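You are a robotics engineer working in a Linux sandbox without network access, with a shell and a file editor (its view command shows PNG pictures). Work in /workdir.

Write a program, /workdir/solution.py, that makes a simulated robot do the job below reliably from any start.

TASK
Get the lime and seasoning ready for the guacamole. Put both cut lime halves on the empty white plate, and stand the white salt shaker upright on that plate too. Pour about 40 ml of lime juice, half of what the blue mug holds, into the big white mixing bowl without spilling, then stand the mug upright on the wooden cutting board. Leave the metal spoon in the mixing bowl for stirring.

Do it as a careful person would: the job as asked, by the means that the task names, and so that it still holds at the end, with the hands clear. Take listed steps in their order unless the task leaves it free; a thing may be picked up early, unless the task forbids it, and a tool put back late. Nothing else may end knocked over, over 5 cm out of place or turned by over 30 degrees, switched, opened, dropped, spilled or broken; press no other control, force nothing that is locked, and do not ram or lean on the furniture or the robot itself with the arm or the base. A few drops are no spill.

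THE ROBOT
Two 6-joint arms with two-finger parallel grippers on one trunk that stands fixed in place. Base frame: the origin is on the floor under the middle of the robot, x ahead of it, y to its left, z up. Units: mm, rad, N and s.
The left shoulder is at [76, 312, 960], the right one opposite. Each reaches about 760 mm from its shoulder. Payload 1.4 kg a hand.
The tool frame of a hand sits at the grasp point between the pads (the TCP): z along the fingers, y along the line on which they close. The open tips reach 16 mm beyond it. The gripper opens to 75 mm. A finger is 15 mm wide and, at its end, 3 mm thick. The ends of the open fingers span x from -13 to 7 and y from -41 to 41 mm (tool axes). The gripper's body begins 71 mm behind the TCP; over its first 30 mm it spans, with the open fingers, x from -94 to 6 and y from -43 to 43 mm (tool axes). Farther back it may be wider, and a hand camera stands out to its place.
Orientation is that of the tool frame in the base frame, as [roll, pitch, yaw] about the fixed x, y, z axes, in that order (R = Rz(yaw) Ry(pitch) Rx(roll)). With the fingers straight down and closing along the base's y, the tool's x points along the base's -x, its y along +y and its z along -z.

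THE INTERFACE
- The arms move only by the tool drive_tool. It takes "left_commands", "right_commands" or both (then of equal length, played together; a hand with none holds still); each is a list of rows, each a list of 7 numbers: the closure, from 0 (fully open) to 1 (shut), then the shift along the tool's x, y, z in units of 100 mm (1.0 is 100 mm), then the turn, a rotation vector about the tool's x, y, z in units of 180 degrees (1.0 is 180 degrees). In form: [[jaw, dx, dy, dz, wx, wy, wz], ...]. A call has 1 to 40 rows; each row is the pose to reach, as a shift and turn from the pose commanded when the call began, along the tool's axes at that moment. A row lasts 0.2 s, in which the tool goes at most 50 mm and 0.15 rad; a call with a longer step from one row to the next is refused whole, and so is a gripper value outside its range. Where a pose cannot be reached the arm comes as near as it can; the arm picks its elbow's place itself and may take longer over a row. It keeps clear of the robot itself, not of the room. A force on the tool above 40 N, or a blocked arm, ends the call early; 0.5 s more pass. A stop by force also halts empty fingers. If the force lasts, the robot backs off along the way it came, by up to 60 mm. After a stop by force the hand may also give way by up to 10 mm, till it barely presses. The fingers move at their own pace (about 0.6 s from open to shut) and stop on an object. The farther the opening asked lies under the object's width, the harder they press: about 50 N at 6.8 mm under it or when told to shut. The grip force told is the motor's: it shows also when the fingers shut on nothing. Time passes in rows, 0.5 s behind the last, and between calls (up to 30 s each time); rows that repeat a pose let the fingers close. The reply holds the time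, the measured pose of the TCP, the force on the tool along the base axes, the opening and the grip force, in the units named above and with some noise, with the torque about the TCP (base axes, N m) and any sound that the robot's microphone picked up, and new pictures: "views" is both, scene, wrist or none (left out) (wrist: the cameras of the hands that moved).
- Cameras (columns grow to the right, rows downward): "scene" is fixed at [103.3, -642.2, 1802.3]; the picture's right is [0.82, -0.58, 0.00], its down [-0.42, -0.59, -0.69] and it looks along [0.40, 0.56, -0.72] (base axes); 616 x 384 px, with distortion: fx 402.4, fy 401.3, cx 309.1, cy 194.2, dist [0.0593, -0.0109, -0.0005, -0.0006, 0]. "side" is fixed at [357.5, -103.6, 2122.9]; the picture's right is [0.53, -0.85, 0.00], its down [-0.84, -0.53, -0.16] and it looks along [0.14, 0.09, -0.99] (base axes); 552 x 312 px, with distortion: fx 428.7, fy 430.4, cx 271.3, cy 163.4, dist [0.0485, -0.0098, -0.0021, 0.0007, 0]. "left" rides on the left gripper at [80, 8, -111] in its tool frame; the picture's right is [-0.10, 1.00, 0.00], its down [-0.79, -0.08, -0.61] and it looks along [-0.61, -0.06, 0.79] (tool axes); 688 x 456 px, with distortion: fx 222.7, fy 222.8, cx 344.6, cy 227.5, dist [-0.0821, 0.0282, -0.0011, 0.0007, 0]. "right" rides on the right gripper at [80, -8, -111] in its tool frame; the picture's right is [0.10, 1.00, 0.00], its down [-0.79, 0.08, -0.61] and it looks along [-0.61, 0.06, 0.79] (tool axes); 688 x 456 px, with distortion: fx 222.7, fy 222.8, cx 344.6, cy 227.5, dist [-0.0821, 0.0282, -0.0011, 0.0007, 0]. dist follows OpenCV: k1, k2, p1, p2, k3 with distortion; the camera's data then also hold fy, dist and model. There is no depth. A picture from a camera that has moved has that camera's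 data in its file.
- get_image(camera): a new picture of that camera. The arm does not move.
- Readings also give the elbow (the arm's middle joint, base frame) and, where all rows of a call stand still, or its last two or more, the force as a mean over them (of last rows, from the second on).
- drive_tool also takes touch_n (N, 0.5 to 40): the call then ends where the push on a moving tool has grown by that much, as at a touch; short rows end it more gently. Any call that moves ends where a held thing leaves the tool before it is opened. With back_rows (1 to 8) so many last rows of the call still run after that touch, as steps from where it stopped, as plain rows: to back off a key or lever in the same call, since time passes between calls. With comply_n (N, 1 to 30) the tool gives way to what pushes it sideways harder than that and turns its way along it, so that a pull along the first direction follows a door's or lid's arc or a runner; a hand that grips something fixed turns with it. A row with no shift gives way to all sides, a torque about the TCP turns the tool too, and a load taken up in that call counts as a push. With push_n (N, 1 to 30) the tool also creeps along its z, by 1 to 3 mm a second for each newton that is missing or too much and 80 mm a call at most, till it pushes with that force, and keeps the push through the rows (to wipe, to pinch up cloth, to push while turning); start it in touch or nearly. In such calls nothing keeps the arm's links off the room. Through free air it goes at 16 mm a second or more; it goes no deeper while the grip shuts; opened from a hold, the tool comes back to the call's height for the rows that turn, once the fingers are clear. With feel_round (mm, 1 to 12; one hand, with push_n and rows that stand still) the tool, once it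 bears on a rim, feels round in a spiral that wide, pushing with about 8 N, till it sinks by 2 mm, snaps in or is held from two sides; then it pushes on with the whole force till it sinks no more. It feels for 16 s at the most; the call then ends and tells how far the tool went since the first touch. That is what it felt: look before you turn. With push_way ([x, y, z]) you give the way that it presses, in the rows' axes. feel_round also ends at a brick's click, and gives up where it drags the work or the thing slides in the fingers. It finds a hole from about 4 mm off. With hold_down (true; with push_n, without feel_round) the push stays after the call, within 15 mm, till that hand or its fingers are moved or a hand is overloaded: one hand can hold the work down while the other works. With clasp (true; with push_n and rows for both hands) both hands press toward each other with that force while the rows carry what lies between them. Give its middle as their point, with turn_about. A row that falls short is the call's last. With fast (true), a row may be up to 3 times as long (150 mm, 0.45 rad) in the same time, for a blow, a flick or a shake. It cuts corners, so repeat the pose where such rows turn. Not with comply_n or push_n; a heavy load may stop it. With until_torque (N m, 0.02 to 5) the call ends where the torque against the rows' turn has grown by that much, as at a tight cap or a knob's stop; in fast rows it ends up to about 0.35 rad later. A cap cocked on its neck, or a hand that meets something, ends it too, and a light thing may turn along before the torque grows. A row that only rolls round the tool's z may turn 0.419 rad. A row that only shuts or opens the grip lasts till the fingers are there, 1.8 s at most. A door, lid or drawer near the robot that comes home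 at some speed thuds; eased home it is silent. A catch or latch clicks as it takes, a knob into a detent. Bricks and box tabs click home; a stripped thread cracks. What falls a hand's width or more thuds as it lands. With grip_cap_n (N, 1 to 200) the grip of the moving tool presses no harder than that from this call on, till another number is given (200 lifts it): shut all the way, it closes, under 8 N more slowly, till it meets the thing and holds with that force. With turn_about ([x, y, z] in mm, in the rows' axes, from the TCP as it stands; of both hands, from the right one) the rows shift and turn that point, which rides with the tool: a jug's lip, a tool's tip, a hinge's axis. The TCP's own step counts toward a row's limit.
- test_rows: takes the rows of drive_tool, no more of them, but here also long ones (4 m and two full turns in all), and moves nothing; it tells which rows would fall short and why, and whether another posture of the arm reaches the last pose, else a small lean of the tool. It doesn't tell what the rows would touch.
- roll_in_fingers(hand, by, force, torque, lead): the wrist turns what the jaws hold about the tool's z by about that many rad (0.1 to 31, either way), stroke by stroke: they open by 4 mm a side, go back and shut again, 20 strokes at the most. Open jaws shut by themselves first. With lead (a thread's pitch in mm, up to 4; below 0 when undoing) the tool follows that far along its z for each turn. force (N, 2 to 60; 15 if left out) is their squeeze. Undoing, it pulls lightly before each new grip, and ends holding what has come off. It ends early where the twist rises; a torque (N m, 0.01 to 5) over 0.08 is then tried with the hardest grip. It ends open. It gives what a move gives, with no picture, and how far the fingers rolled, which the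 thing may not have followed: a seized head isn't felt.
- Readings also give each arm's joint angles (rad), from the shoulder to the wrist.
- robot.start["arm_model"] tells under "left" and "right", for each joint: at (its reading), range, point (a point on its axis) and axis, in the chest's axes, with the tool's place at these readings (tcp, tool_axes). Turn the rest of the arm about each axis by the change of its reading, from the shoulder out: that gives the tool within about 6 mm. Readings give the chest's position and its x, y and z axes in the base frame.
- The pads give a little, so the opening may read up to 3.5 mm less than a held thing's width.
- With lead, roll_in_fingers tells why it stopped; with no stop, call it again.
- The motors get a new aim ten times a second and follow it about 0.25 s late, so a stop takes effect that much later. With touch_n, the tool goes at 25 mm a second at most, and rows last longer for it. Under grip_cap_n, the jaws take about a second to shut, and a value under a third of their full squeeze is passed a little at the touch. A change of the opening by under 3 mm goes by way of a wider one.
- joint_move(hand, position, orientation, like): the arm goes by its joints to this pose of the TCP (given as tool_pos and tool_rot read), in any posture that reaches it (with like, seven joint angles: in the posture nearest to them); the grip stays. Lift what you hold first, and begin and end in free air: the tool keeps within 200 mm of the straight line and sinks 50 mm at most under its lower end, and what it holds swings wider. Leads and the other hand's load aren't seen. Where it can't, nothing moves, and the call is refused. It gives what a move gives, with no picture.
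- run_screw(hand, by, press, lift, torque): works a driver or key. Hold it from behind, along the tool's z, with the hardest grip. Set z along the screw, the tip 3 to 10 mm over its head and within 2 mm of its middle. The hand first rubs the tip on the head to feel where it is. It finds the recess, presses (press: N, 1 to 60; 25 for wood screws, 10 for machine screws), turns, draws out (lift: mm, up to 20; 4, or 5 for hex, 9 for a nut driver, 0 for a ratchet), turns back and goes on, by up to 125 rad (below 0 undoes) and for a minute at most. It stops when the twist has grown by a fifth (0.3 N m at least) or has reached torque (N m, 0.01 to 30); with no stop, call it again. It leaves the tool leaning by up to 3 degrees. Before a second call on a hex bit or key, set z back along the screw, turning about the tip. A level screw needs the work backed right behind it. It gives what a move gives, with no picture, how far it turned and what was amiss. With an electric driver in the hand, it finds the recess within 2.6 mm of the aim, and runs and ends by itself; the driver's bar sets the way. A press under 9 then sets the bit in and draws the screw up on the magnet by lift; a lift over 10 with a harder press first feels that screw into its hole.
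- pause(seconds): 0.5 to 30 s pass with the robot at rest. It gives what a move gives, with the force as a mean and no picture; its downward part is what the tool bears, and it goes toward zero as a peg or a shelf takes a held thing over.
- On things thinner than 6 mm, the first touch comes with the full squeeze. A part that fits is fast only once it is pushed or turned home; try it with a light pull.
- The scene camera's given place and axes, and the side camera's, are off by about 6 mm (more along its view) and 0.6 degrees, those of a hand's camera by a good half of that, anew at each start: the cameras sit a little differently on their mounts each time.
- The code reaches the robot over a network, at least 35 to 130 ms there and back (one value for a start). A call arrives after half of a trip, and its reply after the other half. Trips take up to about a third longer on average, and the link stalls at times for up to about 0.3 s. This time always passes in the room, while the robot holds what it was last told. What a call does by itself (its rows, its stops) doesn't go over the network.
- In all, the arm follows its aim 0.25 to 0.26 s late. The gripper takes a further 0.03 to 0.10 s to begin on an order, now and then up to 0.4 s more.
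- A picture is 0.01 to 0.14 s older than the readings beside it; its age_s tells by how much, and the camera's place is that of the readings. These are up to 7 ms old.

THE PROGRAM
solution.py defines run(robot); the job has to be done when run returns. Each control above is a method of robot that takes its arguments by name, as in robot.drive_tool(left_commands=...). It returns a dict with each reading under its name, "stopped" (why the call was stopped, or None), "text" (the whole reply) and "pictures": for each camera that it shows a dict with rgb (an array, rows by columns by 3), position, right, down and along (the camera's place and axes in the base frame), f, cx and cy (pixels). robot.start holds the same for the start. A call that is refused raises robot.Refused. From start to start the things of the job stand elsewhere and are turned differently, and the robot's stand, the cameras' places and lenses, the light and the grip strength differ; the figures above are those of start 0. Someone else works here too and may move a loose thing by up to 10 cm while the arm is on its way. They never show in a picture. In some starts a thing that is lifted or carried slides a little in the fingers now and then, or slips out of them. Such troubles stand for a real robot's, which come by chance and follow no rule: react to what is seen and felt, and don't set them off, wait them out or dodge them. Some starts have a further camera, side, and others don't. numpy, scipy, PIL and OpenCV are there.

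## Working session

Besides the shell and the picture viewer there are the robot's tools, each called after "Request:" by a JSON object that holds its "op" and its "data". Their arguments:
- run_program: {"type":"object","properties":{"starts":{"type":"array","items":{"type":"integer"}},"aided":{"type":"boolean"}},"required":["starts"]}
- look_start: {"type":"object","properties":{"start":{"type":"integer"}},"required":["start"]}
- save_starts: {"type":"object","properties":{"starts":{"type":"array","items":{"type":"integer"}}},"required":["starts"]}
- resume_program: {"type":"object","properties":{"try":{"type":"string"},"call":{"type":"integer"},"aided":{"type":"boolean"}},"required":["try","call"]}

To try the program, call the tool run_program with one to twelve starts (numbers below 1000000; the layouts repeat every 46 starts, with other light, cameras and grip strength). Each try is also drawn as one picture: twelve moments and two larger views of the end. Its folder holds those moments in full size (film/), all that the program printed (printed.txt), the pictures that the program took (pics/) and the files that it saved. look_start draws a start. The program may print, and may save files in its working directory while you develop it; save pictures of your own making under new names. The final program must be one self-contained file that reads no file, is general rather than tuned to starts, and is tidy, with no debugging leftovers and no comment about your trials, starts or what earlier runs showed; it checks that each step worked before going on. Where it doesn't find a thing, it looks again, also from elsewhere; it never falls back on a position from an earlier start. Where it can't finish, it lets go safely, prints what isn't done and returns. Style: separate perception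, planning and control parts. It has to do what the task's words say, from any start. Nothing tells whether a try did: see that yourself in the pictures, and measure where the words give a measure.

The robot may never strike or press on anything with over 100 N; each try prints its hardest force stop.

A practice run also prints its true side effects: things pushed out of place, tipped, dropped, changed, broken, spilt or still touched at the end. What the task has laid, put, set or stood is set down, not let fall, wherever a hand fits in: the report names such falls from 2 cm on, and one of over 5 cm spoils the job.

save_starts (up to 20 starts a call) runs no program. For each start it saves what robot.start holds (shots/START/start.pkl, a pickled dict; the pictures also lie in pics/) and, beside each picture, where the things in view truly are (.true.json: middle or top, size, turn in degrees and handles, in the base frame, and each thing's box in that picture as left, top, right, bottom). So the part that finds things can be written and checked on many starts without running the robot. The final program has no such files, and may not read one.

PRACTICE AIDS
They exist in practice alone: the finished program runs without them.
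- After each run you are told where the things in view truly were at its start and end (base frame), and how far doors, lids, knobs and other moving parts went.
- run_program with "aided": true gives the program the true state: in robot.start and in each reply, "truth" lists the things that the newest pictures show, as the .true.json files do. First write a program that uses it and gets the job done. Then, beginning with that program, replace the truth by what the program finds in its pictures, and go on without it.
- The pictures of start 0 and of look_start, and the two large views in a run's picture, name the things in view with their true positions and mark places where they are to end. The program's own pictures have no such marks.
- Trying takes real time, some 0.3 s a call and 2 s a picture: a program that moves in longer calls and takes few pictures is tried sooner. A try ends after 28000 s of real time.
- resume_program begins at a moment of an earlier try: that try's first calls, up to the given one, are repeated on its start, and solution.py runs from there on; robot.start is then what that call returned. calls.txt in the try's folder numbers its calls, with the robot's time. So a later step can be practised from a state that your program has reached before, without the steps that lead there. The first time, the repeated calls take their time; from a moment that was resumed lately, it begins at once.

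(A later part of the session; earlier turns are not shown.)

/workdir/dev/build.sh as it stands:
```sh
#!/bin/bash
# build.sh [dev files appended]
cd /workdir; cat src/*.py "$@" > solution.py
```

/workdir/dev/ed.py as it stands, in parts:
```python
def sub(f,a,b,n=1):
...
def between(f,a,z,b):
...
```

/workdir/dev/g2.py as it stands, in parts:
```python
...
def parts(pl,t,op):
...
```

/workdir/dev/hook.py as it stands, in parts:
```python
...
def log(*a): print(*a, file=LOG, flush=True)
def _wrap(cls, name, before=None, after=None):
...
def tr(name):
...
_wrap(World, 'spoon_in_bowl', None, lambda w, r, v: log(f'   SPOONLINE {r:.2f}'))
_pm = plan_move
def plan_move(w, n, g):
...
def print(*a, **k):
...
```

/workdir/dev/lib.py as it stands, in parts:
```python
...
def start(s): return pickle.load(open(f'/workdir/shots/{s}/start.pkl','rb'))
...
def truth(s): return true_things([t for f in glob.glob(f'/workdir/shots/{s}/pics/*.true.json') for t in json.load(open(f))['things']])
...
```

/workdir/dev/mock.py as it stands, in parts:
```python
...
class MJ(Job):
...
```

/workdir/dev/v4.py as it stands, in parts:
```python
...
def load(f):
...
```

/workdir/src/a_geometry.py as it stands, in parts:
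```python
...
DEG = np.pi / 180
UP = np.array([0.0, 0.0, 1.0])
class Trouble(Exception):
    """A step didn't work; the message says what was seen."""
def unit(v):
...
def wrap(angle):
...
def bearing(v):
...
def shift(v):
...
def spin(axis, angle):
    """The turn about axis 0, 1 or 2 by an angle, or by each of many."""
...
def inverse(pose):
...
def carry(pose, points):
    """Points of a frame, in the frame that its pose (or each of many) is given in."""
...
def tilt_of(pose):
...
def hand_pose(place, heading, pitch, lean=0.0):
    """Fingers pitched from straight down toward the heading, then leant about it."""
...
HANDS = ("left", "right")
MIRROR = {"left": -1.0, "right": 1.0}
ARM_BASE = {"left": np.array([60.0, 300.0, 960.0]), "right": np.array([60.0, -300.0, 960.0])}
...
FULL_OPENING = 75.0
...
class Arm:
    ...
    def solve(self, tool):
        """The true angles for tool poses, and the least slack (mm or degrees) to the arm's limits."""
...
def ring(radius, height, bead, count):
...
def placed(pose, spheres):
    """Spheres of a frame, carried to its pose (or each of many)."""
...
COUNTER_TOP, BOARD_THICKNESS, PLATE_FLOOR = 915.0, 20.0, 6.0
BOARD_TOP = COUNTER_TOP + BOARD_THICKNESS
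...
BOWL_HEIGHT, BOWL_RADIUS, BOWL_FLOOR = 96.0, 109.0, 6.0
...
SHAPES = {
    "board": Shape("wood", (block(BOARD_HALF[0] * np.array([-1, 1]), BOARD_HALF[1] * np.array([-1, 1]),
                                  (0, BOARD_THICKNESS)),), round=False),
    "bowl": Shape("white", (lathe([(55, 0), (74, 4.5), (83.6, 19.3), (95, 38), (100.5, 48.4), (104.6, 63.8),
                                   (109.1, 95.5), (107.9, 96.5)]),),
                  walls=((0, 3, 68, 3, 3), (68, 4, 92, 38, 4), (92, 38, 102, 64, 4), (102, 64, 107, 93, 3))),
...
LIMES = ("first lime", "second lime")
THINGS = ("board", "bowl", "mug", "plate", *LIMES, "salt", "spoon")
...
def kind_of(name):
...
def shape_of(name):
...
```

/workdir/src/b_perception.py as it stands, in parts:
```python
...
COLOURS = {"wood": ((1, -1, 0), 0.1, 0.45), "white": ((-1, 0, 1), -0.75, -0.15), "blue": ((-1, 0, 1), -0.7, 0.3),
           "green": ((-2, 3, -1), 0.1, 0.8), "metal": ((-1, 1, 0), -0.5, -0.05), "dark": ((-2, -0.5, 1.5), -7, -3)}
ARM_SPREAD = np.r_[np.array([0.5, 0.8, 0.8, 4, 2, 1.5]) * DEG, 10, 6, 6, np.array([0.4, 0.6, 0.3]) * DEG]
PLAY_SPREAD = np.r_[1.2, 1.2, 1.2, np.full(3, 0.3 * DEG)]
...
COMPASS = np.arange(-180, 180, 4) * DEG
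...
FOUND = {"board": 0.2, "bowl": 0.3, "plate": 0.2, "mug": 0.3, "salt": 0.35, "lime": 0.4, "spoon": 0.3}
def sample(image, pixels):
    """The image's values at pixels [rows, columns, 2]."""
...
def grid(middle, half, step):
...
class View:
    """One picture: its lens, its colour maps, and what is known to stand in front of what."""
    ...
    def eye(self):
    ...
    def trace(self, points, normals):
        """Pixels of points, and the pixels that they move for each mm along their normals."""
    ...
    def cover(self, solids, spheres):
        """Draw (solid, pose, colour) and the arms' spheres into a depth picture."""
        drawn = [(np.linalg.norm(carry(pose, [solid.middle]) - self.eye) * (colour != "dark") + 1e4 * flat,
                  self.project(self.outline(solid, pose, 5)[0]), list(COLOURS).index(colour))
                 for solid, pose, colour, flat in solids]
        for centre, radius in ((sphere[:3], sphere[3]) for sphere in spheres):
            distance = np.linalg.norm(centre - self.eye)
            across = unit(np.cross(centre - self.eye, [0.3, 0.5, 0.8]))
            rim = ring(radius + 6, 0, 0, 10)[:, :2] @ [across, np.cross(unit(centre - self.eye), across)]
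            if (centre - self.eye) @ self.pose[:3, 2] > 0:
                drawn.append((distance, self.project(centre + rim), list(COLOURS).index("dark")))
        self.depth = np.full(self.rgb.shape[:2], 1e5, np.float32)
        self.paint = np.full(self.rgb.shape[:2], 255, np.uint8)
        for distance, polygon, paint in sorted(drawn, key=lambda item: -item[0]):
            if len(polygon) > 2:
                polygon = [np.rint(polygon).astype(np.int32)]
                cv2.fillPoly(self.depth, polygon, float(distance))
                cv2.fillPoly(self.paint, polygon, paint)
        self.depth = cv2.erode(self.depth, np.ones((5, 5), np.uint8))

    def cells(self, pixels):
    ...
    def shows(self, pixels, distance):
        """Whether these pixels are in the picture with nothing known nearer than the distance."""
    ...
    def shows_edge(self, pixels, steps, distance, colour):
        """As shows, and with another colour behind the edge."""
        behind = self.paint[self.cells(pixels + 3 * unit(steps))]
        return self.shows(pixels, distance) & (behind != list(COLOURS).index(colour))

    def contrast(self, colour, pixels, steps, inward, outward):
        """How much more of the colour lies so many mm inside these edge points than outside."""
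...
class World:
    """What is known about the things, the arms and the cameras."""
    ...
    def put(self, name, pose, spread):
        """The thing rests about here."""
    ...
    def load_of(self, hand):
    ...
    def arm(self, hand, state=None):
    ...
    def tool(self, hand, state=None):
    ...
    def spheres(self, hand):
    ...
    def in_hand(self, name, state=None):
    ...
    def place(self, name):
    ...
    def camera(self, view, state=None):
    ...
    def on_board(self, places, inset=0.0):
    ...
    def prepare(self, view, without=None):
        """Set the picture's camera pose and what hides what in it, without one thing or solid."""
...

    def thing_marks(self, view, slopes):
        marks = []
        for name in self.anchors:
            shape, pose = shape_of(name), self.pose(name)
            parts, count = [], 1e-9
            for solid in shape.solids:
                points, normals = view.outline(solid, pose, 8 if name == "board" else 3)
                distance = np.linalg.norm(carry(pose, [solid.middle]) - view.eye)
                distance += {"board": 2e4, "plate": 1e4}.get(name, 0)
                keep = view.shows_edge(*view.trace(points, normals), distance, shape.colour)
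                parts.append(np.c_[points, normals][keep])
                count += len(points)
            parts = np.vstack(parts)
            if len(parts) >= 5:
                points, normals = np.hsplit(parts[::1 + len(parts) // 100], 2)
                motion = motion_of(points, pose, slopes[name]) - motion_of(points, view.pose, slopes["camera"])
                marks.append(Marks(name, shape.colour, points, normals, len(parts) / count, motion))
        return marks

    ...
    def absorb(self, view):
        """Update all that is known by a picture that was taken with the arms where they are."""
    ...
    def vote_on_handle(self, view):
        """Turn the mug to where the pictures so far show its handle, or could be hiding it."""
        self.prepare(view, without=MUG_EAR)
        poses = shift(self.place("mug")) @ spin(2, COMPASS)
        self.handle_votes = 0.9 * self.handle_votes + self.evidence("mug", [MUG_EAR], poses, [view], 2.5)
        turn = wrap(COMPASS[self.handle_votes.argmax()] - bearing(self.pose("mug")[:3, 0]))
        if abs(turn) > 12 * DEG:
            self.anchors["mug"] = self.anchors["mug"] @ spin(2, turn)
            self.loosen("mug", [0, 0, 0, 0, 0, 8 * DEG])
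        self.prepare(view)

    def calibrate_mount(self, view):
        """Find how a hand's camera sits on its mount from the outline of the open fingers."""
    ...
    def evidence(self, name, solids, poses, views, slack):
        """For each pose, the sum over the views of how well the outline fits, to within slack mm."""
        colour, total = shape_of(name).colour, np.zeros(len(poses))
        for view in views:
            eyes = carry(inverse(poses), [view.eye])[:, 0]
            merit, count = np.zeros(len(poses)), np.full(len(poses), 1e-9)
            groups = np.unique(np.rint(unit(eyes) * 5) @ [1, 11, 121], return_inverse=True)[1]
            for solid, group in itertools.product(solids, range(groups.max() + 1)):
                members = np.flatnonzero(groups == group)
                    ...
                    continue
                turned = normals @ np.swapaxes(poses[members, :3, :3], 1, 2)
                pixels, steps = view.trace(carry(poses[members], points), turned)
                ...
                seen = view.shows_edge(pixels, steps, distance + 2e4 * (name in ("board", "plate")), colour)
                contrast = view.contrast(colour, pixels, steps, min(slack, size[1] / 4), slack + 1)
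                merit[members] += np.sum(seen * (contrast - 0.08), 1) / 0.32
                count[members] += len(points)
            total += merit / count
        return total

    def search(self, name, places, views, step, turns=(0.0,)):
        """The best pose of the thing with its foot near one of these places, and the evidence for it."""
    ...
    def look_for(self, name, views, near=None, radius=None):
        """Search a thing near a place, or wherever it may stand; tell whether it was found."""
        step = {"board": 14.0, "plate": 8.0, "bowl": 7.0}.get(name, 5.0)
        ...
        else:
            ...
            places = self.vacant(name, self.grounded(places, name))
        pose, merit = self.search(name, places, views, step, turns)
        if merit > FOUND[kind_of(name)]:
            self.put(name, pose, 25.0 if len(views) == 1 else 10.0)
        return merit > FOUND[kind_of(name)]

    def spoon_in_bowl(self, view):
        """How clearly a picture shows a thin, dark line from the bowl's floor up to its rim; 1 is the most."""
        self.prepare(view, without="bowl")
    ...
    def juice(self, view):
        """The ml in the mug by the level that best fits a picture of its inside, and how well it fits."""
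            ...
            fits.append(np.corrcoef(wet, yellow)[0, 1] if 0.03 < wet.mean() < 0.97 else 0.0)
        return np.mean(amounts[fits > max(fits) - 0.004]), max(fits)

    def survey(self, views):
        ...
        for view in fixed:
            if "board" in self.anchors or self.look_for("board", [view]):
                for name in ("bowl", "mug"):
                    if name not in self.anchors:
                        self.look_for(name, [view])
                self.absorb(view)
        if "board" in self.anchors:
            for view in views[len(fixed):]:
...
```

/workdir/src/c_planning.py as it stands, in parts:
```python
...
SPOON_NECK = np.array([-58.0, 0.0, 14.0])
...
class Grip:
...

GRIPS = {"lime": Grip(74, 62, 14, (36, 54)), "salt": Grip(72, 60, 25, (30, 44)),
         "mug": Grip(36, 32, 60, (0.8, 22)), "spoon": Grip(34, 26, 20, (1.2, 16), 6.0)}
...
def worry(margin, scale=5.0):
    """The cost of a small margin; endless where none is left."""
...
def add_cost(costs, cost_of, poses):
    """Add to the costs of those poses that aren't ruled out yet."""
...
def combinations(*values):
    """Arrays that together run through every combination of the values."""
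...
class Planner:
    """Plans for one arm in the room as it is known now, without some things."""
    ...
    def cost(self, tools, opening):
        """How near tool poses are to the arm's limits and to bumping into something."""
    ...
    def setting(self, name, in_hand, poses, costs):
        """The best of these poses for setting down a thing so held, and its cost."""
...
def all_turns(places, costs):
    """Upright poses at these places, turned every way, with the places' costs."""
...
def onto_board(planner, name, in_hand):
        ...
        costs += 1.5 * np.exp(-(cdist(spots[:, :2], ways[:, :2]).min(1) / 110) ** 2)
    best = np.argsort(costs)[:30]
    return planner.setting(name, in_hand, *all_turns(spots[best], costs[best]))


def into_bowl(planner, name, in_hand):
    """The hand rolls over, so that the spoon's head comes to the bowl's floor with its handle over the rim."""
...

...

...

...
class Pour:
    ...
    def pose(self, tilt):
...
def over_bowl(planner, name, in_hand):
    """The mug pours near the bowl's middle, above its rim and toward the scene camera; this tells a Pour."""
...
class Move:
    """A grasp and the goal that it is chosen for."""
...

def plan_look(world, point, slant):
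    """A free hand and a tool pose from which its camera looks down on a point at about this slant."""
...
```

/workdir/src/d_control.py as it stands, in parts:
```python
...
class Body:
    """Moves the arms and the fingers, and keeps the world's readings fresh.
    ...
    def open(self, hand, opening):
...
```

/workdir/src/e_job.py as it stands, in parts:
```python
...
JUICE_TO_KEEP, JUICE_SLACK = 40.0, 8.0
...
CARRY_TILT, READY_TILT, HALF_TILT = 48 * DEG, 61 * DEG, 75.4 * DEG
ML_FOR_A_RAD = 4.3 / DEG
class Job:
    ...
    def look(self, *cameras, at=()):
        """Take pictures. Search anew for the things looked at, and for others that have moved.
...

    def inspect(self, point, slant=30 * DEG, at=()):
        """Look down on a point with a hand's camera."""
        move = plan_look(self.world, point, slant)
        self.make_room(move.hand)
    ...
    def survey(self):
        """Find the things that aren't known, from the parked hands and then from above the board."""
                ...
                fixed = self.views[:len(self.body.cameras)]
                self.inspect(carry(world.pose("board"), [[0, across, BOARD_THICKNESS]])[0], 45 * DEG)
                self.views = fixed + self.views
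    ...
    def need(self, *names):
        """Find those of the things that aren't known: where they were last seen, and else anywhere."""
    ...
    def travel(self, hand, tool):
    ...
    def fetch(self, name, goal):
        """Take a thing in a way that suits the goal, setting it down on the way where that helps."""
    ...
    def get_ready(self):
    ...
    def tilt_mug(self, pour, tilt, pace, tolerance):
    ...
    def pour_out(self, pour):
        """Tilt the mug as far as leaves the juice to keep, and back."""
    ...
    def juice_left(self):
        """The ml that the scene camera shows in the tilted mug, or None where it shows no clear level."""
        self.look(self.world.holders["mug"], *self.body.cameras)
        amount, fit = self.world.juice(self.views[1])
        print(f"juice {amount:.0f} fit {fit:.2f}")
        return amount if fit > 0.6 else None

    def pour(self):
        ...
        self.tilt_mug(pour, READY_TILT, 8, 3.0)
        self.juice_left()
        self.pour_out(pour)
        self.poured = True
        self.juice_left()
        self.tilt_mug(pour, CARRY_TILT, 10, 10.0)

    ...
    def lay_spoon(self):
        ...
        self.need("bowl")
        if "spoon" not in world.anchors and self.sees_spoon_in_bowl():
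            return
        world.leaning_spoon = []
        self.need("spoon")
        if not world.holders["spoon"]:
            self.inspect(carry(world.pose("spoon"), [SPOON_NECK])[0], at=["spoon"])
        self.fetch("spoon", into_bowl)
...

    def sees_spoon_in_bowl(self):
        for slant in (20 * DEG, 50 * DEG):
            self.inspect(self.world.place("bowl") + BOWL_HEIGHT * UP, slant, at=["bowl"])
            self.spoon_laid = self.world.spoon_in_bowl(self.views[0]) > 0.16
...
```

View /workdir/dev/m.png

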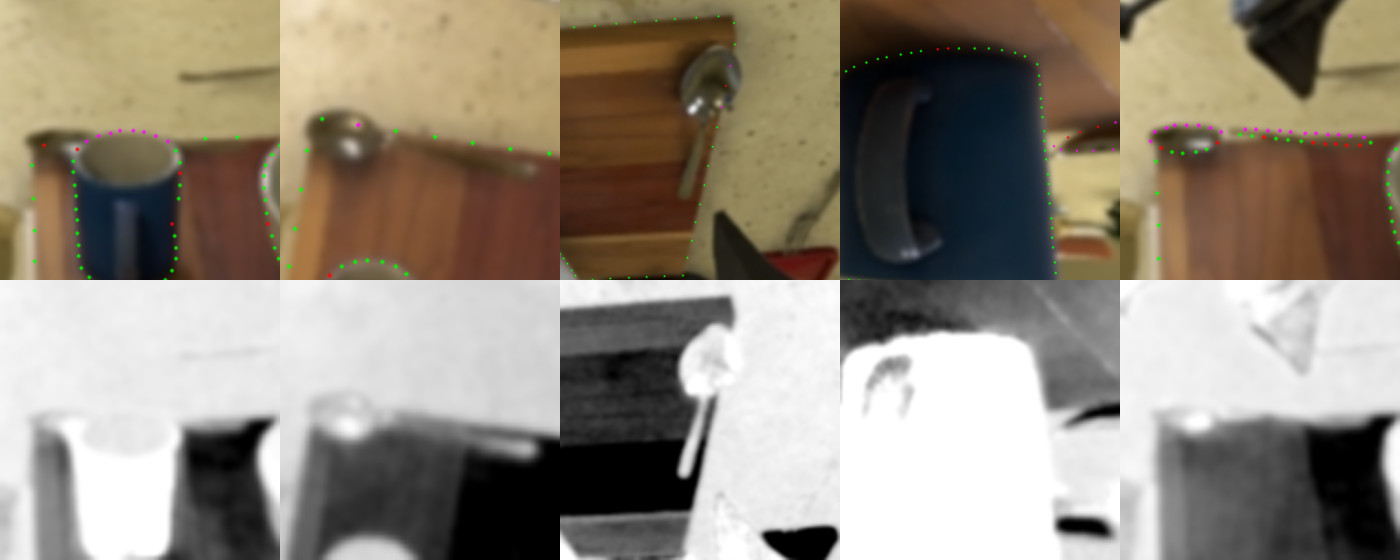

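```bash
cd /workdir/dev; export OMP_NUM_THREADS=1 OPENBLAS_NUM_THREADS=1; cat ed.py; python - <<'E'
from ed import *
sub('b','''        behind = self.paint[self.cells(pixels + 3 * unit(steps))]
        return self.shows(pixels, distance) & (behind != list(COLOURS).index(colour))
''','''        behind = self.paint[self.cells(pixels + 3 * unit(steps))]
        other = behind == UNPAINTED if colour == "metal" else behind != list(COLOURS).index(colour)
        return self.shows(pixels, distance) & other
''')
sub('b','np.full(self.rgb.shape[:2], 255, np.uint8)','np.full(self.rgb.shape[:2], UNPAINTED, np.uint8)')
sub('b','ARM_SPREAD = np.r_','UNPAINTED = len(COLOURS)\nARM_SPREAD = np.r_')
sub('b','''    def thing_marks(self, view, slopes):''','''    def stands_out(self, view, colour, points):
        """Whether these points have a background against which their colour shows: metal needs the wood."""
        if colour != "metal":
            return True
        rays = points - view.eye
        return self.on_board(view.eye + rays * (BOARD_TOP - view.eye[2]) / np.minimum(rays[..., 2:], -1e-6), 6)

    def thing_marks(self, view, slopes):''')
sub('b','''                parts.append(np.c_[points, normals][keep])''','''                parts.append(np.c_[points, normals][keep & self.stands_out(view, shape.colour, points)])''')
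between('b','                turned = normals @','                contrast = view.contrast(colour, pixels, steps, min(slack','''                points = carry(poses[members], points)
                pixels, steps = view.trace(points, normals @ np.swapaxes(poses[members, :3, :3], 1, 2))
                distance = np.linalg.norm(eyes[members] - solid.middle, axis=1)[:, None]
                distance += 2e4 * (name in ("board", "plate"))
                seen = view.shows_edge(pixels, steps, distance, colour) & self.stands_out(view, colour, points)
                seen &= view.shows_edge(pixels, -steps, distance, colour)
''')
sub('b','count[members] += len(points)\n            total','count[members] += len(normals)\n            total')
sub('b','''        turn = wrap(COMPASS[self.handle_votes.argmax()] - bearing(self.pose("mug")[:3, 0]))
        if abs(turn) > 12 * DEG:
            self.anchors["mug"] = self.anchors["mug"] @ spin(2, turn)
''','''        turns = wrap(COMPASS - bearing(self.pose("mug")[:3, 0]))
        if self.handle_votes.max() > self.handle_votes[np.abs(turns) < 12 * DEG].max() + 0.08:
            self.anchors["mug"] = self.anchors["mug"] @ spin(2, turns[self.handle_votes.argmax()])
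''')
sub('b','''        pose, merit = self.search(name, places, views, step, turns)
        if merit > FOUND[kind_of(name)]:
            self.put(name, pose, 25.0 if len(views) == 1 else 10.0)
        return merit > FOUND[kind_of(name)]
''','''        pose, merit = self.search(name, places, views, step, turns)
        needed = FOUND[kind_of(name)]
        if name in self.anchors:
            needed = max(needed, self.evidence(name, shape_of(name).solids, self.pose(name)[None], views, 3.0)[0] + 0.15)
        if merit > needed:
            self.put(name, pose, 25.0 if len(views) == 1 else 10.0)
''')
sub('b','''"""Search a thing near a place, or wherever it may stand; tell whether it was found."""''','''"""Search a thing near a place, or wherever it may stand; a known one moves only to a better fit."""''')
sub('b','''            if "board" in self.anchors or self.look_for("board", [view]):
                for name in ("bowl", "mug"):
                    if name not in self.anchors:
                        self.look_for(name, [view])
                self.absorb(view)
''','''            for name in ("board", "bowl", "mug"):
                if name not in self.anchors and (name == "board" or "board" in self.anchors):
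                    self.look_for(name, [view])
            self.absorb(view)
''')
sub('b','''        return np.mean(amounts[fits > max(fits) - 0.004]), max(fits)''','''        return np.mean(amounts[np.array(fits) > max(fits) - 0.004]), max(fits)''')
sub('c','"salt": Grip(72, 60, 25, (30, 44))','"salt": Grip(72, 60, 25, (36.5, 44))')
E
cd ..; python dev/h1.py 018_start184 101 104 108 113; ls dev/v*.py; head -30 dev/v4.py
```

```text
def sub(f,a,b,n=1):
    f={'a':'src/a_geometry.py','b':'src/b_perception.py','c':'src/c_planning.py','d':'src/d_control.py','e':'src/e_job.py'}.get(f,f)
    f=f if f.startswith('/') else '/workdir/'+f
    s=open(f).read();assert s.count(a)>=1,(f,a);open(f,'w').write(s.replace(a,b,n))
def between(f,a,z,b):
    f={'a':'src/a_geometry.py','b':'src/b_perception.py','c':'src/c_planning.py','d':'src/d_control.py','e':'src/e_job.py'}.get(f,f)
    f=f if f.startswith('/') else '/workdir/'+f
    s=open(f).read();i=s.index(a);j=s.index(z,i) if z else len(s);open(f,'w').write(s[:i]+b+s[j:])
101 left yaw 127 -> 127 cam 125 sd 2.2
    76:-0.15/-0.10 84:-0.09/-0.03 92:-0.08/-0.02 100:-0.07/0.00 108:0.00/0.15 116:0.00/-0.05 124:0.00/0.50 132:0.00/0.14 140:0.00/0.05 148:0.05/0.12 156:-0.09/-0.10 164:-0.11/-0.10 172:-0.10/-0.03
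104 left yaw 127 -> 127 cam 125 sd 3.0
    76:-0.17/-0.26 84:-0.07/-0.09 92:-0.07/-0.05 100:-0.07/0.00 108:0.00/0.32 116:0.00/-0.05 124:0.00/0.45 132:0.00/0.13 140:0.00/0.08 148:0.04/0.21 156:-0.06/-0.12 164:-0.10/-0.19 172:-0.09/-0.11
108 left yaw 108 -> 128 cam 106 sd 11.6
    76:-0.04/-0.27 84:-0.02/-0.11 92:0.00/-0.05 100:0.00/0.00 108:0.00/0.47 116:0.00/-0.04 124:0.00/0.40 132:-0.17/-0.05 140:-0.15/-0.07 148:-0.27/-0.05 156:-0.15/-0.25 164:-0.15/-0.32 172:-0.12/-0.23
113 left yaw 129 -> 128 cam 127 sd 4.8
    76:-0.22/-0.38 84:-0.15/-0.17 92:-0.11/-0.08 100:-0.04/0.04 108:0.00/0.50 116:0.00/0.09 124:0.00/0.60 132:0.00/0.18 140:0.00/0.06 148:0.05/0.09 156:0.03/-0.18 164:-0.06/-0.29 172:-0.09/-0.28
dev/v1.py
dev/v2.py
dev/v3.py
dev/v4.py
dev/vis.py
exec(open('/workdir/dev/lib.py').read())
def rays(v,px):
    n=cv2.undistortPoints(np.float64(px).reshape(-1,1,2),np.array([[v.focal[0],0,v.centre[0]],[0,v.focal[1],v.centre[1]],[0,0,1]]),v.distortion)[:,0]
    return np.c_[n,np.ones(len(n))]@v.pose[:3,:3].T
FL=5.;R0,R1=34.,35.5
def rin(z):return R0+(R1-R0)*z/95
G=np.array([(x,y,z) for x in np.arange(-36,36.1,1.5) for y in np.arange(-36,36.1,1.5) for z in np.arange(FL+.5,95,1)]);G=G[np.hypot(G[:,0],G[:,1])<rin(G[:,2])]
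def rimfit(v,pose):
    L=np.log(v.rgb+6);b=np.float32(L.sum(2)/3);best=None
    P=lambda r:v.project(carry(pose,ring(r,95.3,0,60)[:,:3]))
    a,c,e=P(37.2),P(33.7),P(40.7);S=np.array([(x,y) for x in np.arange(-4,4.1,.2) for y in np.arange(-4,4.1,.2)])[:,None]
    m=np.minimum(sample(b,a+S)-sample(b,c+S),sample(b,a+S)-sample(b,e+S)).clip(-.1,.3).mean(1)
    return S[m.argmax(),0],m.max()
def measure(v,pose):
    s,m=rimfit(v,pose)
    rim=v.project(carry(pose,ring(33,95,0,40)[:,:3]))+s;k=3;lo=rim.min(0);px=lo+np.stack(np.meshgrid(np.arange(0,np.ptp(rim[:,0]),1/k),np.arange(0,np.ptp(rim[:,1]),1/k)),-1)
    M=np.zeros(px.shape[:2],np.uint8);cv2.fillPoly(M,[np.int32(np.rint((rim-lo)*k))],1);c=sample(v.rgb,px)[M>0];px=px[M>0]
    d=rays(v,px-s);g=(c[:,1]-c[:,2])/(c[:,1]+6);g=g-g.mean()
    H=np.sort(carry(pose,G)[:,2]);vols=np.arange(2,130,1.);lev=H[(vols*1000/2.25).astype(int)];sc=[]
    for l in lev:
        p=carry(inverse(pose),v.eye+d*((l-v.eye[2])/d[:,2])[:,None]);ins=(np.hypot(p[:,0],p[:,1])<rin(p[:,2]))&(p[:,2]>FL)&(p[:,2]<95);f=ins.mean()
        sc.append((g*ins).mean()/np.sqrt(f*(1-f)+1e-6)/g.std())
    k=np.argmax(sc);return vols[k],sc[k],lev[k],s
def show(v,pose,r,K=5):
    im=cv2.resize(np.uint8(np.clip(v.rgb[...,::-1]*1.3,0,255)),None,fx=K,fy=K,interpolation=cv2.INTER_CUBIC)
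    pts=np.vstack([ring(rin(z),z,0,90)[:,:3] for z in np.arange(FL,95,.5)]+[ring(q,FL,0,90)[:,:3] for q in range(33)]);P=carry(pose,pts);P=P[np.abs(P[:,2]-r[2])<.26*(tilt_of(pose)<.1)+.1]
    for a in v.project(P)+r[3]:cv2.circle(im,tuple(((a+.5)*K).astype(int)),1,(0,0,255),-1)
    for a in v.project(carry(pose,np.vstack([ring(37.2,95.3,0,40),ring(R0,FL,0,40)])[:,:3]))+r[3]:cv2.circle(im,tuple(((a+.5)*K).astype(int)),1,(255,0,255),-1)
    c=(v.project(carry(pose,[[0,0,80]]))[0]*K).astype(int);return im[max(0,c[1]-130):c[1]+130,max(0,c[0]-140):c[0]+140]
def load(f):
```

```bash
cd /workdir; grep -l survey dev/*.py; cat dev/mock.py
```

```text
dev/hook.py
dev/t1.py
dev/x1.py
dev/x2.py
dev/x3.py
dev/x4.py
exec(open('/workdir/dev/lib.py').read())
import traceback,os
MOUNT={h:inverse(rpose(start(0),h))@camera_pose(start(0)['pictures'][h]) for h in HANDS}
def desc(h,t):
    z=t[:3,2];return f"{h[0]} p{np.arccos(-z[2])/DEG:.0f} h{wrap(bearing(t[:3,1])-np.pi/2-bearing(t[:3,3]-ARM_BASE[h]))/DEG:.0f}"
N=[0];LAST=[0];_pm=plan_move
def plan_move(*a):
    LAST[0]=_pm(*a);return LAST[0]
class MB(Body):
    def __init__(s,w):
        s.world=w;w.mounts=MOUNT
        for h in HANDS:w.note_arm(h,PARKED[h],75.)
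        s.weight=dict.fromkeys(HANDS,0.);s.cameras=['scene'];w.scene_eye=np.array(start(N[0])['pictures']['scene']['position'])
    def follow(s,h,path,pace,keep_bias=False):s.world.note_arm(h,s.world.arm(h).read_pose(path[-1]),s.world.opening[h])
    def weigh(s,h):pass
    def correct_aim(s,h):pass
    def wait(s,t):pass
    def picture(s,c):pass
    def settle(s,*a):pass
    def open(s,h,o):s.world.opening[h]=o
    def squeeze(s,h,f):s.world.opening[h]={14:48,25:40,60:13,20:11}[f] if not s.world.load_of(h) else 11;return s.world.opening[h]
class MJ(Job):
    def __init__(s,n):
        Job.__init__.__globals__['Body']=lambda r,w:MB(w)
        N[0]=n;Job.__init__(s,None);s.out=[];s.views=[None]*3
        for h in HANDS:s.world.mean[s.world.slots[h+' arm'][3]]=float(os.environ.get('OFF',0))*DEG;s.world.note_arm(h,s.world.arm(h).read_pose(s.world.arm(h).solve(PARKED[h])[0]),75.)
        for k,p in truth(n).items():s.world.put(k,p,1.)
    def look(s,*a,**k):return True
    def take(s,n,h):
        m=LAST[0];s.out.append(f"{n[:3]}{'' if m.goal.__name__!='<lambda>' else '*'} {m.cost:.1f} {desc(m.hand,m.tool)}");Job.take(s,n,h)
    def pour_out(s,p):
        h=s.world.holders['mug'];t=p.pose(75*DEG)@inverse(s.world.in_hand('mug'));pl=Planner(s.world,h);s.out[-1]+=f" POUR sw{pl.arm.solve(t)[0][4]/DEG-90:.0f} droop{np.log(pl.droop_cost(t[None],'mug',s.world.in_hand('mug'))[0])*1.2+13.5:.1f} cam{wrap(p.way-bearing(s.world.scene_eye-p.lip))/DEG:.0f}"
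    def lower(s,n,*a):
        p=Job.lower(s,n,*a);h=s.world.holders[n];s.out[-1]+=' > '+desc(h,s.world.tool(h))+(f' s{np.arcsin(-p[2,0])/DEG:.0f} roll{s.world.angles(h)[5]/DEG:.0f}' if n=='spoon' else '');return p
World.spoon_in_bowl=lambda w,v:1.
print0=print
def print(*a,**k):
    if not str(a[0]).startswith('juice'):print0(*a,**k)
World.juice=lambda w,v:(40. ,1.)
if __name__=='__main__':
  for n in eval(sys.argv[1]):
    j=MJ(n);w=j.world;t0=time.process_time()
    steps=[(lambda k=k:j.put_on_plate(k)) for k in sorted(LIMES,key=lambda k:w.place(k)[0])+['salt']]+[j.pour,j.stand_mug,j.lay_spoon,lambda:[j.park(h) for h in HANDS]]
    if len(sys.argv)>2:
        for k,o in zip(LIMES+('salt',),([43,0,6],[-20,38,6],[-10,-20,6])):
            if not (k=='salt' and sys.argv[2]=='salt'):w.put(k,shift(w.place('plate')+o),1.)
        steps={'mug':steps[3:],'salt':steps[2:3],'pour':steps[3:5]}[sys.argv[2]]
    for st in steps:
        try:st()
        except Trouble as e:
            j.out.append('!!'+str(e)+' @'+'/'.join(f.name for f in traceback.extract_tb(e.__traceback__)[1:]))
            for h in HANDS:
                if w.load_of(h):w.forget(w.load_of(h))
                w.note_arm(h,PARKED[h],75.)
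    print(n,f'{time.process_time()-t0:.0f}s',' | '.join(j.out),flush=True)
```

```bash
cd /workdir; export OMP_NUM_THREADS=1 OPENBLAS_NUM_THREADS=1; cat dev/t1.py; cat > dev/u1.py <<'E'
exec(open('/workdir/dev/lib.py').read())
class R: pass
for s in eval(sys.argv[1]):
    S=start(s); r=R(); r.start=S; w=World(); b=Body(r,w)
    views=[View(c,S['pictures'][c]) for c in (*b.cameras,*HANDS)]
    for v in views[-2:]: w.calibrate_mount(v)
    miss=w.survey(views); T=truth(s); o=[]
    for n in THINGS:
        if n in w.anchors and n in T:
            d=min(np.linalg.norm((w.place(n)-T[k][:3,3])[:2]) for k in (LIMES if n in LIMES else [n]) if k in T)
            a=abs(wrap(bearing(w.pose(n)[:3,0])-bearing(T[n][:3,0])))/DEG if n in('mug','spoon') else 0
            if d>15 or a>12:o.append(f'{n} {d:.0f}mm {a:.0f}deg')
    if miss or o: print(s,len(b.cameras),'missing',miss,o,flush=True)
E
(timeout 560 python dev/u1.py "range(0,30)" > dev/u1a.txt 2>&1 &  timeout 560 python dev/u1.py "range(30,60)" > dev/u1b.txt 2>&1; wait); cat dev/u1a.txt dev/u1b.txt
```

```text
exec(open('/workdir/dev/lib.py').read())
cams=sys.argv[1].split(',');S=eval(sys.argv[2])
old=World.search;log={}
def sr(self,name,*a):
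    p,m=old(self,name,*a);log[name]=m;return p,m
World.search=sr
for s in S:
    st=start(s);T=truth(s);w=World();t0=time.time();log.clear()
    for h in HANDS:
        w.note_arm(h,rpose(st,h),st[h+'_width']);w.mounts[h]=inverse(w.read[h])@camera_pose(st['pictures'][h])
    V=[View(c,st['pictures'][c]) for c in cams]
    for v in V:
        if v.name in HANDS:w.calibrate_mount(v)
    miss=w.survey(V);o=[]
    off=w.place('bowl')-T['bowl'][:3,3] if 'bowl' in w.anchors else 0*UP
    for n in THINGS:
        if n not in w.anchors:o.append(f"{n[:3]} MISS {log.get(n,0):.2f}");continue
        e=min(np.linalg.norm(w.place(n)-off-T[k][:3,3]) for k in T if kind_of(k)==kind_of(n)) if kind_of(n) in map(kind_of,T) else -1
        a=wrap(bearing(w.pose(n)[:3,0])-bearing(T[n][:3,0]))/DEG if not shape_of(n).round and n in T else 0
        o.append(f"{n[:3]} {log[n]:.2f} {e:.0f}"+(f"/{a:.0f}" if a else '')+('!!' if e>12 or abs(a)>12 else ''))
    print(s,f"{time.time()-t0:.0f}s",' | '.join(o),flush=True)
    if len(S)==1:mont([draw(w,v) for v in V],2,.7,'/workdir/dev/m.png')
```

```bash
cd /workdir/dev; export OMP_NUM_THREADS=1 OPENBLAS_NUM_THREADS=1; python - <<'E'
from ed import *
between('c','def plan_look(',None,'''def plan_look(world, point, slant, nearest):
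    """A free hand and a tool pose from which its camera looks down on a point at about this slant."""
    best = Move(np.inf)
    for hand in (hand for hand in HANDS if not world.load_of(hand)):
        planner = Planner(world, hand)
        heading, pitch, roll, aside, distance = combinations(
            planner.heading(point) + np.arange(-40, 41, 20) * DEG, np.arange(5, 90, 8) * DEG,
            np.array([-100, -55, 0, 55, 100]) * DEG, np.array([16, 22, 28]) * DEG, nearest + np.array([0, 35, 80, 140]))
        tools = hand_pose([0, 0, 0], heading, pitch) @ spin(2, roll)
        cameras = tools @ world.mounts[hand] @ spin(0, aside)
        tools[:, :3, 3] = point - distance[:, None] * cameras[:, :3, 2] - cameras[:, :3, 3]
        costs = ((np.arccos(-cameras[:, 2, 2]) - slant) / (20 * DEG)) ** 2 + distance / 400 + 0.15 * roll**2
        add_cost(costs, lambda tools: worry(tools[:, 2, 3] - BOARD_TOP - 50), tools)
        add_cost(costs, lambda tools: planner.cost(tools, FULL_OPENING), tools)
        add_cost(costs, lambda tools: planner.cost(shift(-18 * UP) @ tools, FULL_OPENING), tools)
        best = min(best, Move(costs.min(), hand, tools[costs.argmin()]), key=lambda move: move.cost)
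    if not best.hand:
        raise Trouble("no hand can look there")
    return best
''')
sub('e','''    def inspect(self, point, slant=30 * DEG, at=()):
        """Look down on a point with a hand's camera."""
        move = plan_look(self.world, point, slant)''','''    def inspect(self, point, slant, nearest, at=()):
        """Look down on a point with a hand's camera, from no nearer than so many mm."""
        move = plan_look(self.world, point, slant, nearest)''')
sub('e','[[0, across, BOARD_THICKNESS]])[0], 45 * DEG)','[[0, across, BOARD_THICKNESS]])[0], 40 * DEG, 280)')
sub('e','[SPOON_NECK])[0], at=["spoon"])','[SPOON_NECK])[0], 30 * DEG, 170, at=["spoon"])')
sub('e','BOWL_HEIGHT * UP, slant, at=["bowl"])','BOWL_HEIGHT / 2 * UP, slant, 270, at=["bowl"])')
sub('e','for slant in (20 * DEG, 50 * DEG):','for slant in (20 * DEG, 55 * DEG):')
E
cd ..; cat > dev/l1.py <<'E'
exec(open('/workdir/dev/mock.py').read().split("if __name__")[0])
for n in (0,11,20,15,36,26,4):
    j=MJ(n);w=j.world;o=[]
    for p,sl,near in ((w.place('bowl')+48*UP,20,270),(w.place('bowl')+48*UP,55,270),(carry(w.pose('spoon'),[SPOON_NECK])[0],30,170)):
        t0=time.time();m=plan_look(w,p,sl*DEG,near);c=(m.tool@w.mounts[m.hand])[:3,3]-p;q=w.arm(m.hand).solve(m.tool)[0]/DEG
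        o.append(f"{m.hand[0]} c{m.cost:.1f} slant {np.arccos(unit(c)[2])/DEG:.0f} d{np.linalg.norm(c):.0f} sw{q[4]-90:.0f} r{q[5]:.0f} {time.time()-t0:.1f}s")
    print(n,' | '.join(o))
E
python dev/l1.py
```

```text
0 r c2.7 slant 43 d270 sw6 r-94 0.4s | r c1.0 slant 58 d270 sw6 r-50 0.3s | l c0.8 slant 35 d170 sw-6 r-67 0.2s
11 l c3.7 slant 50 d305 sw4 r-97 0.2s | l c1.2 slant 62 d305 sw3 r-53 0.2s | l c1.2 slant 35 d205 sw6 r-91 0.2s
20 r c3.7 slant 50 d305 sw1 r-99 0.2s | r c1.1 slant 58 d350 sw6 r-51 0.2s | l c1.2 slant 35 d205 sw7 r-91 0.2s
15 l c1.9 slant 35 d270 sw7 r-91 0.3s | l c0.8 slant 61 d270 sw0 r0 0.3s | l c0.6 slant 31 d170 sw0 r1 0.3s
36 l c1.9 slant 35 d270 sw7 r-91 0.3s | l c0.8 slant 61 d270 sw0 r0 0.3s | l c1.2 slant 43 d205 sw-10 r-68 0.1s
26 l c1.9 slant 35 d270 sw7 r-91 0.2s | l c0.7 slant 55 d270 sw0 r0 0.2s | l c0.7 slant 35 d170 sw-6 r-66 0.2s
4 l c2.7 slant 43 d270 sw7 r-93 0.2s | l c0.9 slant 58 d270 sw6 r-50 0.2s | l c1.1 slant 30 d205 sw-5 r90 0.1s
```

```bash
cd /workdir; export OMP_NUM_THREADS=1 OPENBLAS_NUM_THREADS=1; cat > dev/s6.py <<'E'
exec(open('/workdir/dev/lib.py').read())
import re
def parts(self, view):
    self.prepare(view, without="bowl")
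    rim = self.place("bowl") + BOWL_HEIGHT * UP
    feet = self.place("bowl") + grid((0, 0), (42, 42), 7)[:, None, None] + 14 * UP
    runs = rim + ring(BOWL_RADIUS - 2, 2, 0, 180)[:, None, :3] - feet
    points = (feet + np.linspace(0.2, 1.2, 21)[:, None] * runs).reshape(-1, 21, 3)
    sights = view.eye - points
    pixels, steps = view.trace(points, unit(np.cross(sights, points[:, -1:] - points[:, :1])))
    in_mouth = points + sights * (rim[2] - points[..., 2:]) / np.maximum(sights[..., 2:], 1)
    seen = np.linalg.norm(in_mouth - rim, axis=-1) < BOWL_RADIUS - 15
    seen &= view.shows(pixels, np.linalg.norm(sights, axis=-1))
    aside = unit(steps) * np.maximum(9 * np.linalg.norm(steps, axis=-1, keepdims=True), 3.0)
    matt = cv2.morphologyEx(np.log(view.rgb.mean(2) + 6), cv2.MORPH_OPEN, np.ones((7, 7), np.uint8))
    left, middle, right = (sample(matt, pixels + k * aside) for k in (-1, 0, 1))
    val=seen * np.clip((np.minimum(left, right) - middle) / 0.15, -0.5, 1)
    return [np.max(val.sum(1)/np.maximum(seen.sum(1),k)) for k in (21,12,8)]
for run in sys.argv[1:]:
    L=open(f'runs/{run}/log.txt').read().split('\n'); o={0:[],1:[]}; laid=0; seen=set()
    for i,l in enumerate(L):
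        m=re.match(r'  see (\d+) (left|right).*bow:([\d.]+)',l)
        if not m or m[1] in seen: continue
        seen.add(m[1])
        D,name,raw=pickle.load(open(f'runs/{run}/w{int(m[1]):03d}.pkl','rb'));w=World();w.__dict__=D;v=View(name,raw)
        if w.holders.get('spoon') or 'bowl' not in w.anchors: continue
        v.pose=w.camera(v); d=v.eye-w.place('bowl')-48*UP; sl=np.arccos(unit(d)[2])/DEG
        if sl>68 or np.linalg.norm(d)>450: continue
        w.absorb(v); o[int(len(w.leaning_spoon)>0 or 'spoon' not in w.anchors)].append(f"{m[1]}({sl:.0f}):"+'/'.join(f'{x*100:.0f}' for x in parts(w,v)))
    print(run[-3:],'NEG',' '.join(o[0]),'\n    POS',' '.join(o[1][:7]),flush=True)
E
(python dev/s6.py 014_start145 014_start164 018_start199 018_start217 > dev/u1a.txt 2>&1 & python dev/s6.py 018_start220 018_start195 018_start204 018_start184 > dev/u1b.txt 2>&1; wait); cat dev/u1a.txt dev/u1b.txt | cut -c1-420
```

```text
145 NEG 120(67):13/23/34 158(64):19/33/49 163(65):14/25/38 167(67):22/37/39 174(65):14/25/38 
    POS 244(59):48/83/100
164 NEG 104(62):36/62/94 107(61):46/80/100 111(63):10/17/25 117(62):24/42/63 
    POS 180(47):56/79/79
199 NEG 118(67):4/7/11 120(65):2/4/5 128(66):2/4/6 143(53):29/45/45 146(53):29/47/51 150(55):22/35/46 157(52):33/57/57 
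    POS 186(47):4/7/7 188(49):9/12/13 222(48):65/91/93
217 NEG 110(68):5/9/13 132(64):14/25/38 136(65):14/25/38 140(65):29/45/45 147(65):14/25/38 
    POS 217(60):40/70/93
220 NEG 113(55):42/74/75 117(57):42/74/98 121(59):31/53/80 127(56):43/76/91 142(64):15/25/38 
    POS 167(48):2/3/5 169(49):3/6/8 173(47):35/48/48
195 NEG 174(68):6/10/15 
    POS 309(67):12/21/31 311(67):11/20/30 315(67):10/18/27 317(67):12/20/31 341(66):12/21/32 343(67):13/23/34 363(67):12/21/31
204 NEG 133(64):11/19/29 137(64):12/20/31 141(66):10/17/25 147(63):11/20/30 
    POS 216(67):10/18/27 218(67):9/15/23 222(67):10/17/25 224(67):9/15/23
184 NEG 144(61):46/81/98 148(62):46/81/100 
    POS 
```

```bash
cd /workdir/dev; export OMP_NUM_THREADS=1 OPENBLAS_NUM_THREADS=1; python - <<'E'
from ed import *
between('c','    best = np.argsort(costs)[:30]','def into_bowl','''    pose, cost = None, np.inf
    for some in np.array_split(np.argsort(costs), 1 + len(spots) // 35):
        if len(some) and np.isinf(cost):
            pose, cost = planner.setting(name, in_hand, *all_turns(spots[some], costs[some]))
    return pose, cost


''')
sub('e','''        print(f"juice {amount:.0f} fit {fit:.2f}")
        return amount if fit > 0.6 else None''','''        return amount if fit > 0.7 else np.nan''')
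sub('e','or None where it shows no clear level','or NaN where it shows no clear level')
sub('e','''        self.juice_left()
        self.pour_out(pour)
        self.poured = True
        self.juice_left()
''','''        level_is_clear = abs(self.juice_left() - 2 * JUICE_TO_KEEP) < JUICE_SLACK
        self.pour_out(pour)
        self.poured = True
        excess = self.juice_left() - JUICE_TO_KEEP
        if level_is_clear and excess > JUICE_SLACK:
            self.pour_tilt += (excess - JUICE_SLACK / 2) / ML_FOR_A_RAD
            self.pour_out(pour)
''')
sub('e','''        if "spoon" not in world.anchors and self.sees_spoon_in_bowl():
            return
        world.leaning_spoon = []
        self.need("spoon")
''','''        if self.spoon_near_bowl() and self.sees_spoon_in_bowl():
            return
        self.need("spoon")
        world.leaning_spoon = []
''')
sub('e','''    def sees_spoon_in_bowl(self):''','''    def spoon_near_bowl(self):
        """Whether the spoon is missing and was last seen over the bowl."""
        if "spoon" in self.world.anchors or "spoon" not in self.last_seen:
            return False
        return np.linalg.norm((self.last_seen["spoon"] - self.world.place("bowl"))[:2]) < BOWL_RADIUS + 30

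    def sees_spoon_in_bowl(self):''')
sub('dev/hook.py',"_pm = plan_move","_wrap(World, 'juice', None, lambda w, r, v: log(f'   JUICE {r[0]:.0f} fit {r[1]:.2f} {v.name}'))\n_pm = plan_move")
E
cat > x6.py <<'E'

def _exp(robot):
    j = Job(robot); w, b = j.world, j.body
    j.get_ready()
    j.fetch('mug', over_bowl); hand = w.holders['mug']; other = [h for h in HANDS if h != hand][0]
    w.scene_eye = ARM_BASE[other] * [8, 2, 1]
    rim = w.place('bowl') + BOWL_HEIGHT * UP
    _ob = over_bowl
    class P(Planner):
        def cost(s, tools, opening):
            z = (tools @ w.in_hand('mug'))[:, :3, 2]
            return Planner.cost(s, tools, opening) + np.where(z[:, 1] * MIRROR[hand] > 0.3, 0, np.inf)
    pour, c = over_bowl(P(w, hand), 'mug', w.in_hand('mug')); log('cost', c, pour)
    j.travel(hand, pour.pose(CARRY_TILT) @ inverse(w.in_hand('mug')))
    j.look(hand, 'scene', at=['bowl'])
    j.tilt_mug(pour, READY_TILT, 8, 3.0)
    pose = w.pose('mug'); point = carry(pose, [[10, 0, 80]])[0]; axis = unit(pose[:3, 2] + 0.5 * UP)
    pl = Planner(w, other)
    heading, pitch, roll, aside, distance = combinations(pl.heading(point) + np.arange(-80, 81, 20) * DEG, np.arange(5, 90, 8) * DEG,
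            np.array([-110, -80, -55, 0, 55, 80, 110]) * DEG, np.array([16, 28, 36]) * DEG, np.array([170, 210, 260, 320]))
    tools = hand_pose([0, 0, 0], heading, pitch) @ spin(2, roll); cams = tools @ w.mounts[other] @ spin(0, aside)
    tools[:, :3, 3] = point - distance[:, None] * cams[:, :3, 2] - cams[:, :3, 3]
    costs = (np.arccos(-cams[:, :3, 2] @ axis) / (20 * DEG)) ** 2 + distance / 200
    pl.room.balls = pl.room.balls + [w.spheres(hand) + [0, 0, 0, 20], placed(pose, SHAPES['mug'].spheres + [0, 0, 0, 25])]
    add_cost(costs, lambda t: pl.cost(t, 75), tools); log('look cost', costs.min())
    j.travel(other, tools[costs.argmin()])
    def measure():
        j.look(other, hand, *b.cameras)
        log('M tilt', f"{tilt_of(w.pose('mug')) / DEG:.1f}", tr('mug'))
        for v in (j.views[0], j.views[2]): w.juice(v)
    measure(); j.pour_out(pour); measure()
    j.tilt_mug(pour, 66 * DEG, 8, 3.0); measure()
    j.tilt_mug(pour, READY_TILT, 8, 3.0)
    j.pour_out(pour); measure()
    j.pour_tilt += 2 * DEG; j.pour_out(pour); measure()
_run = _exp
E
cd ..; dev/build.sh dev/hook.py dev/x6.py; python -c "import solution"; rm -f log.txt joints.pkl
```

```text
(no output)
```

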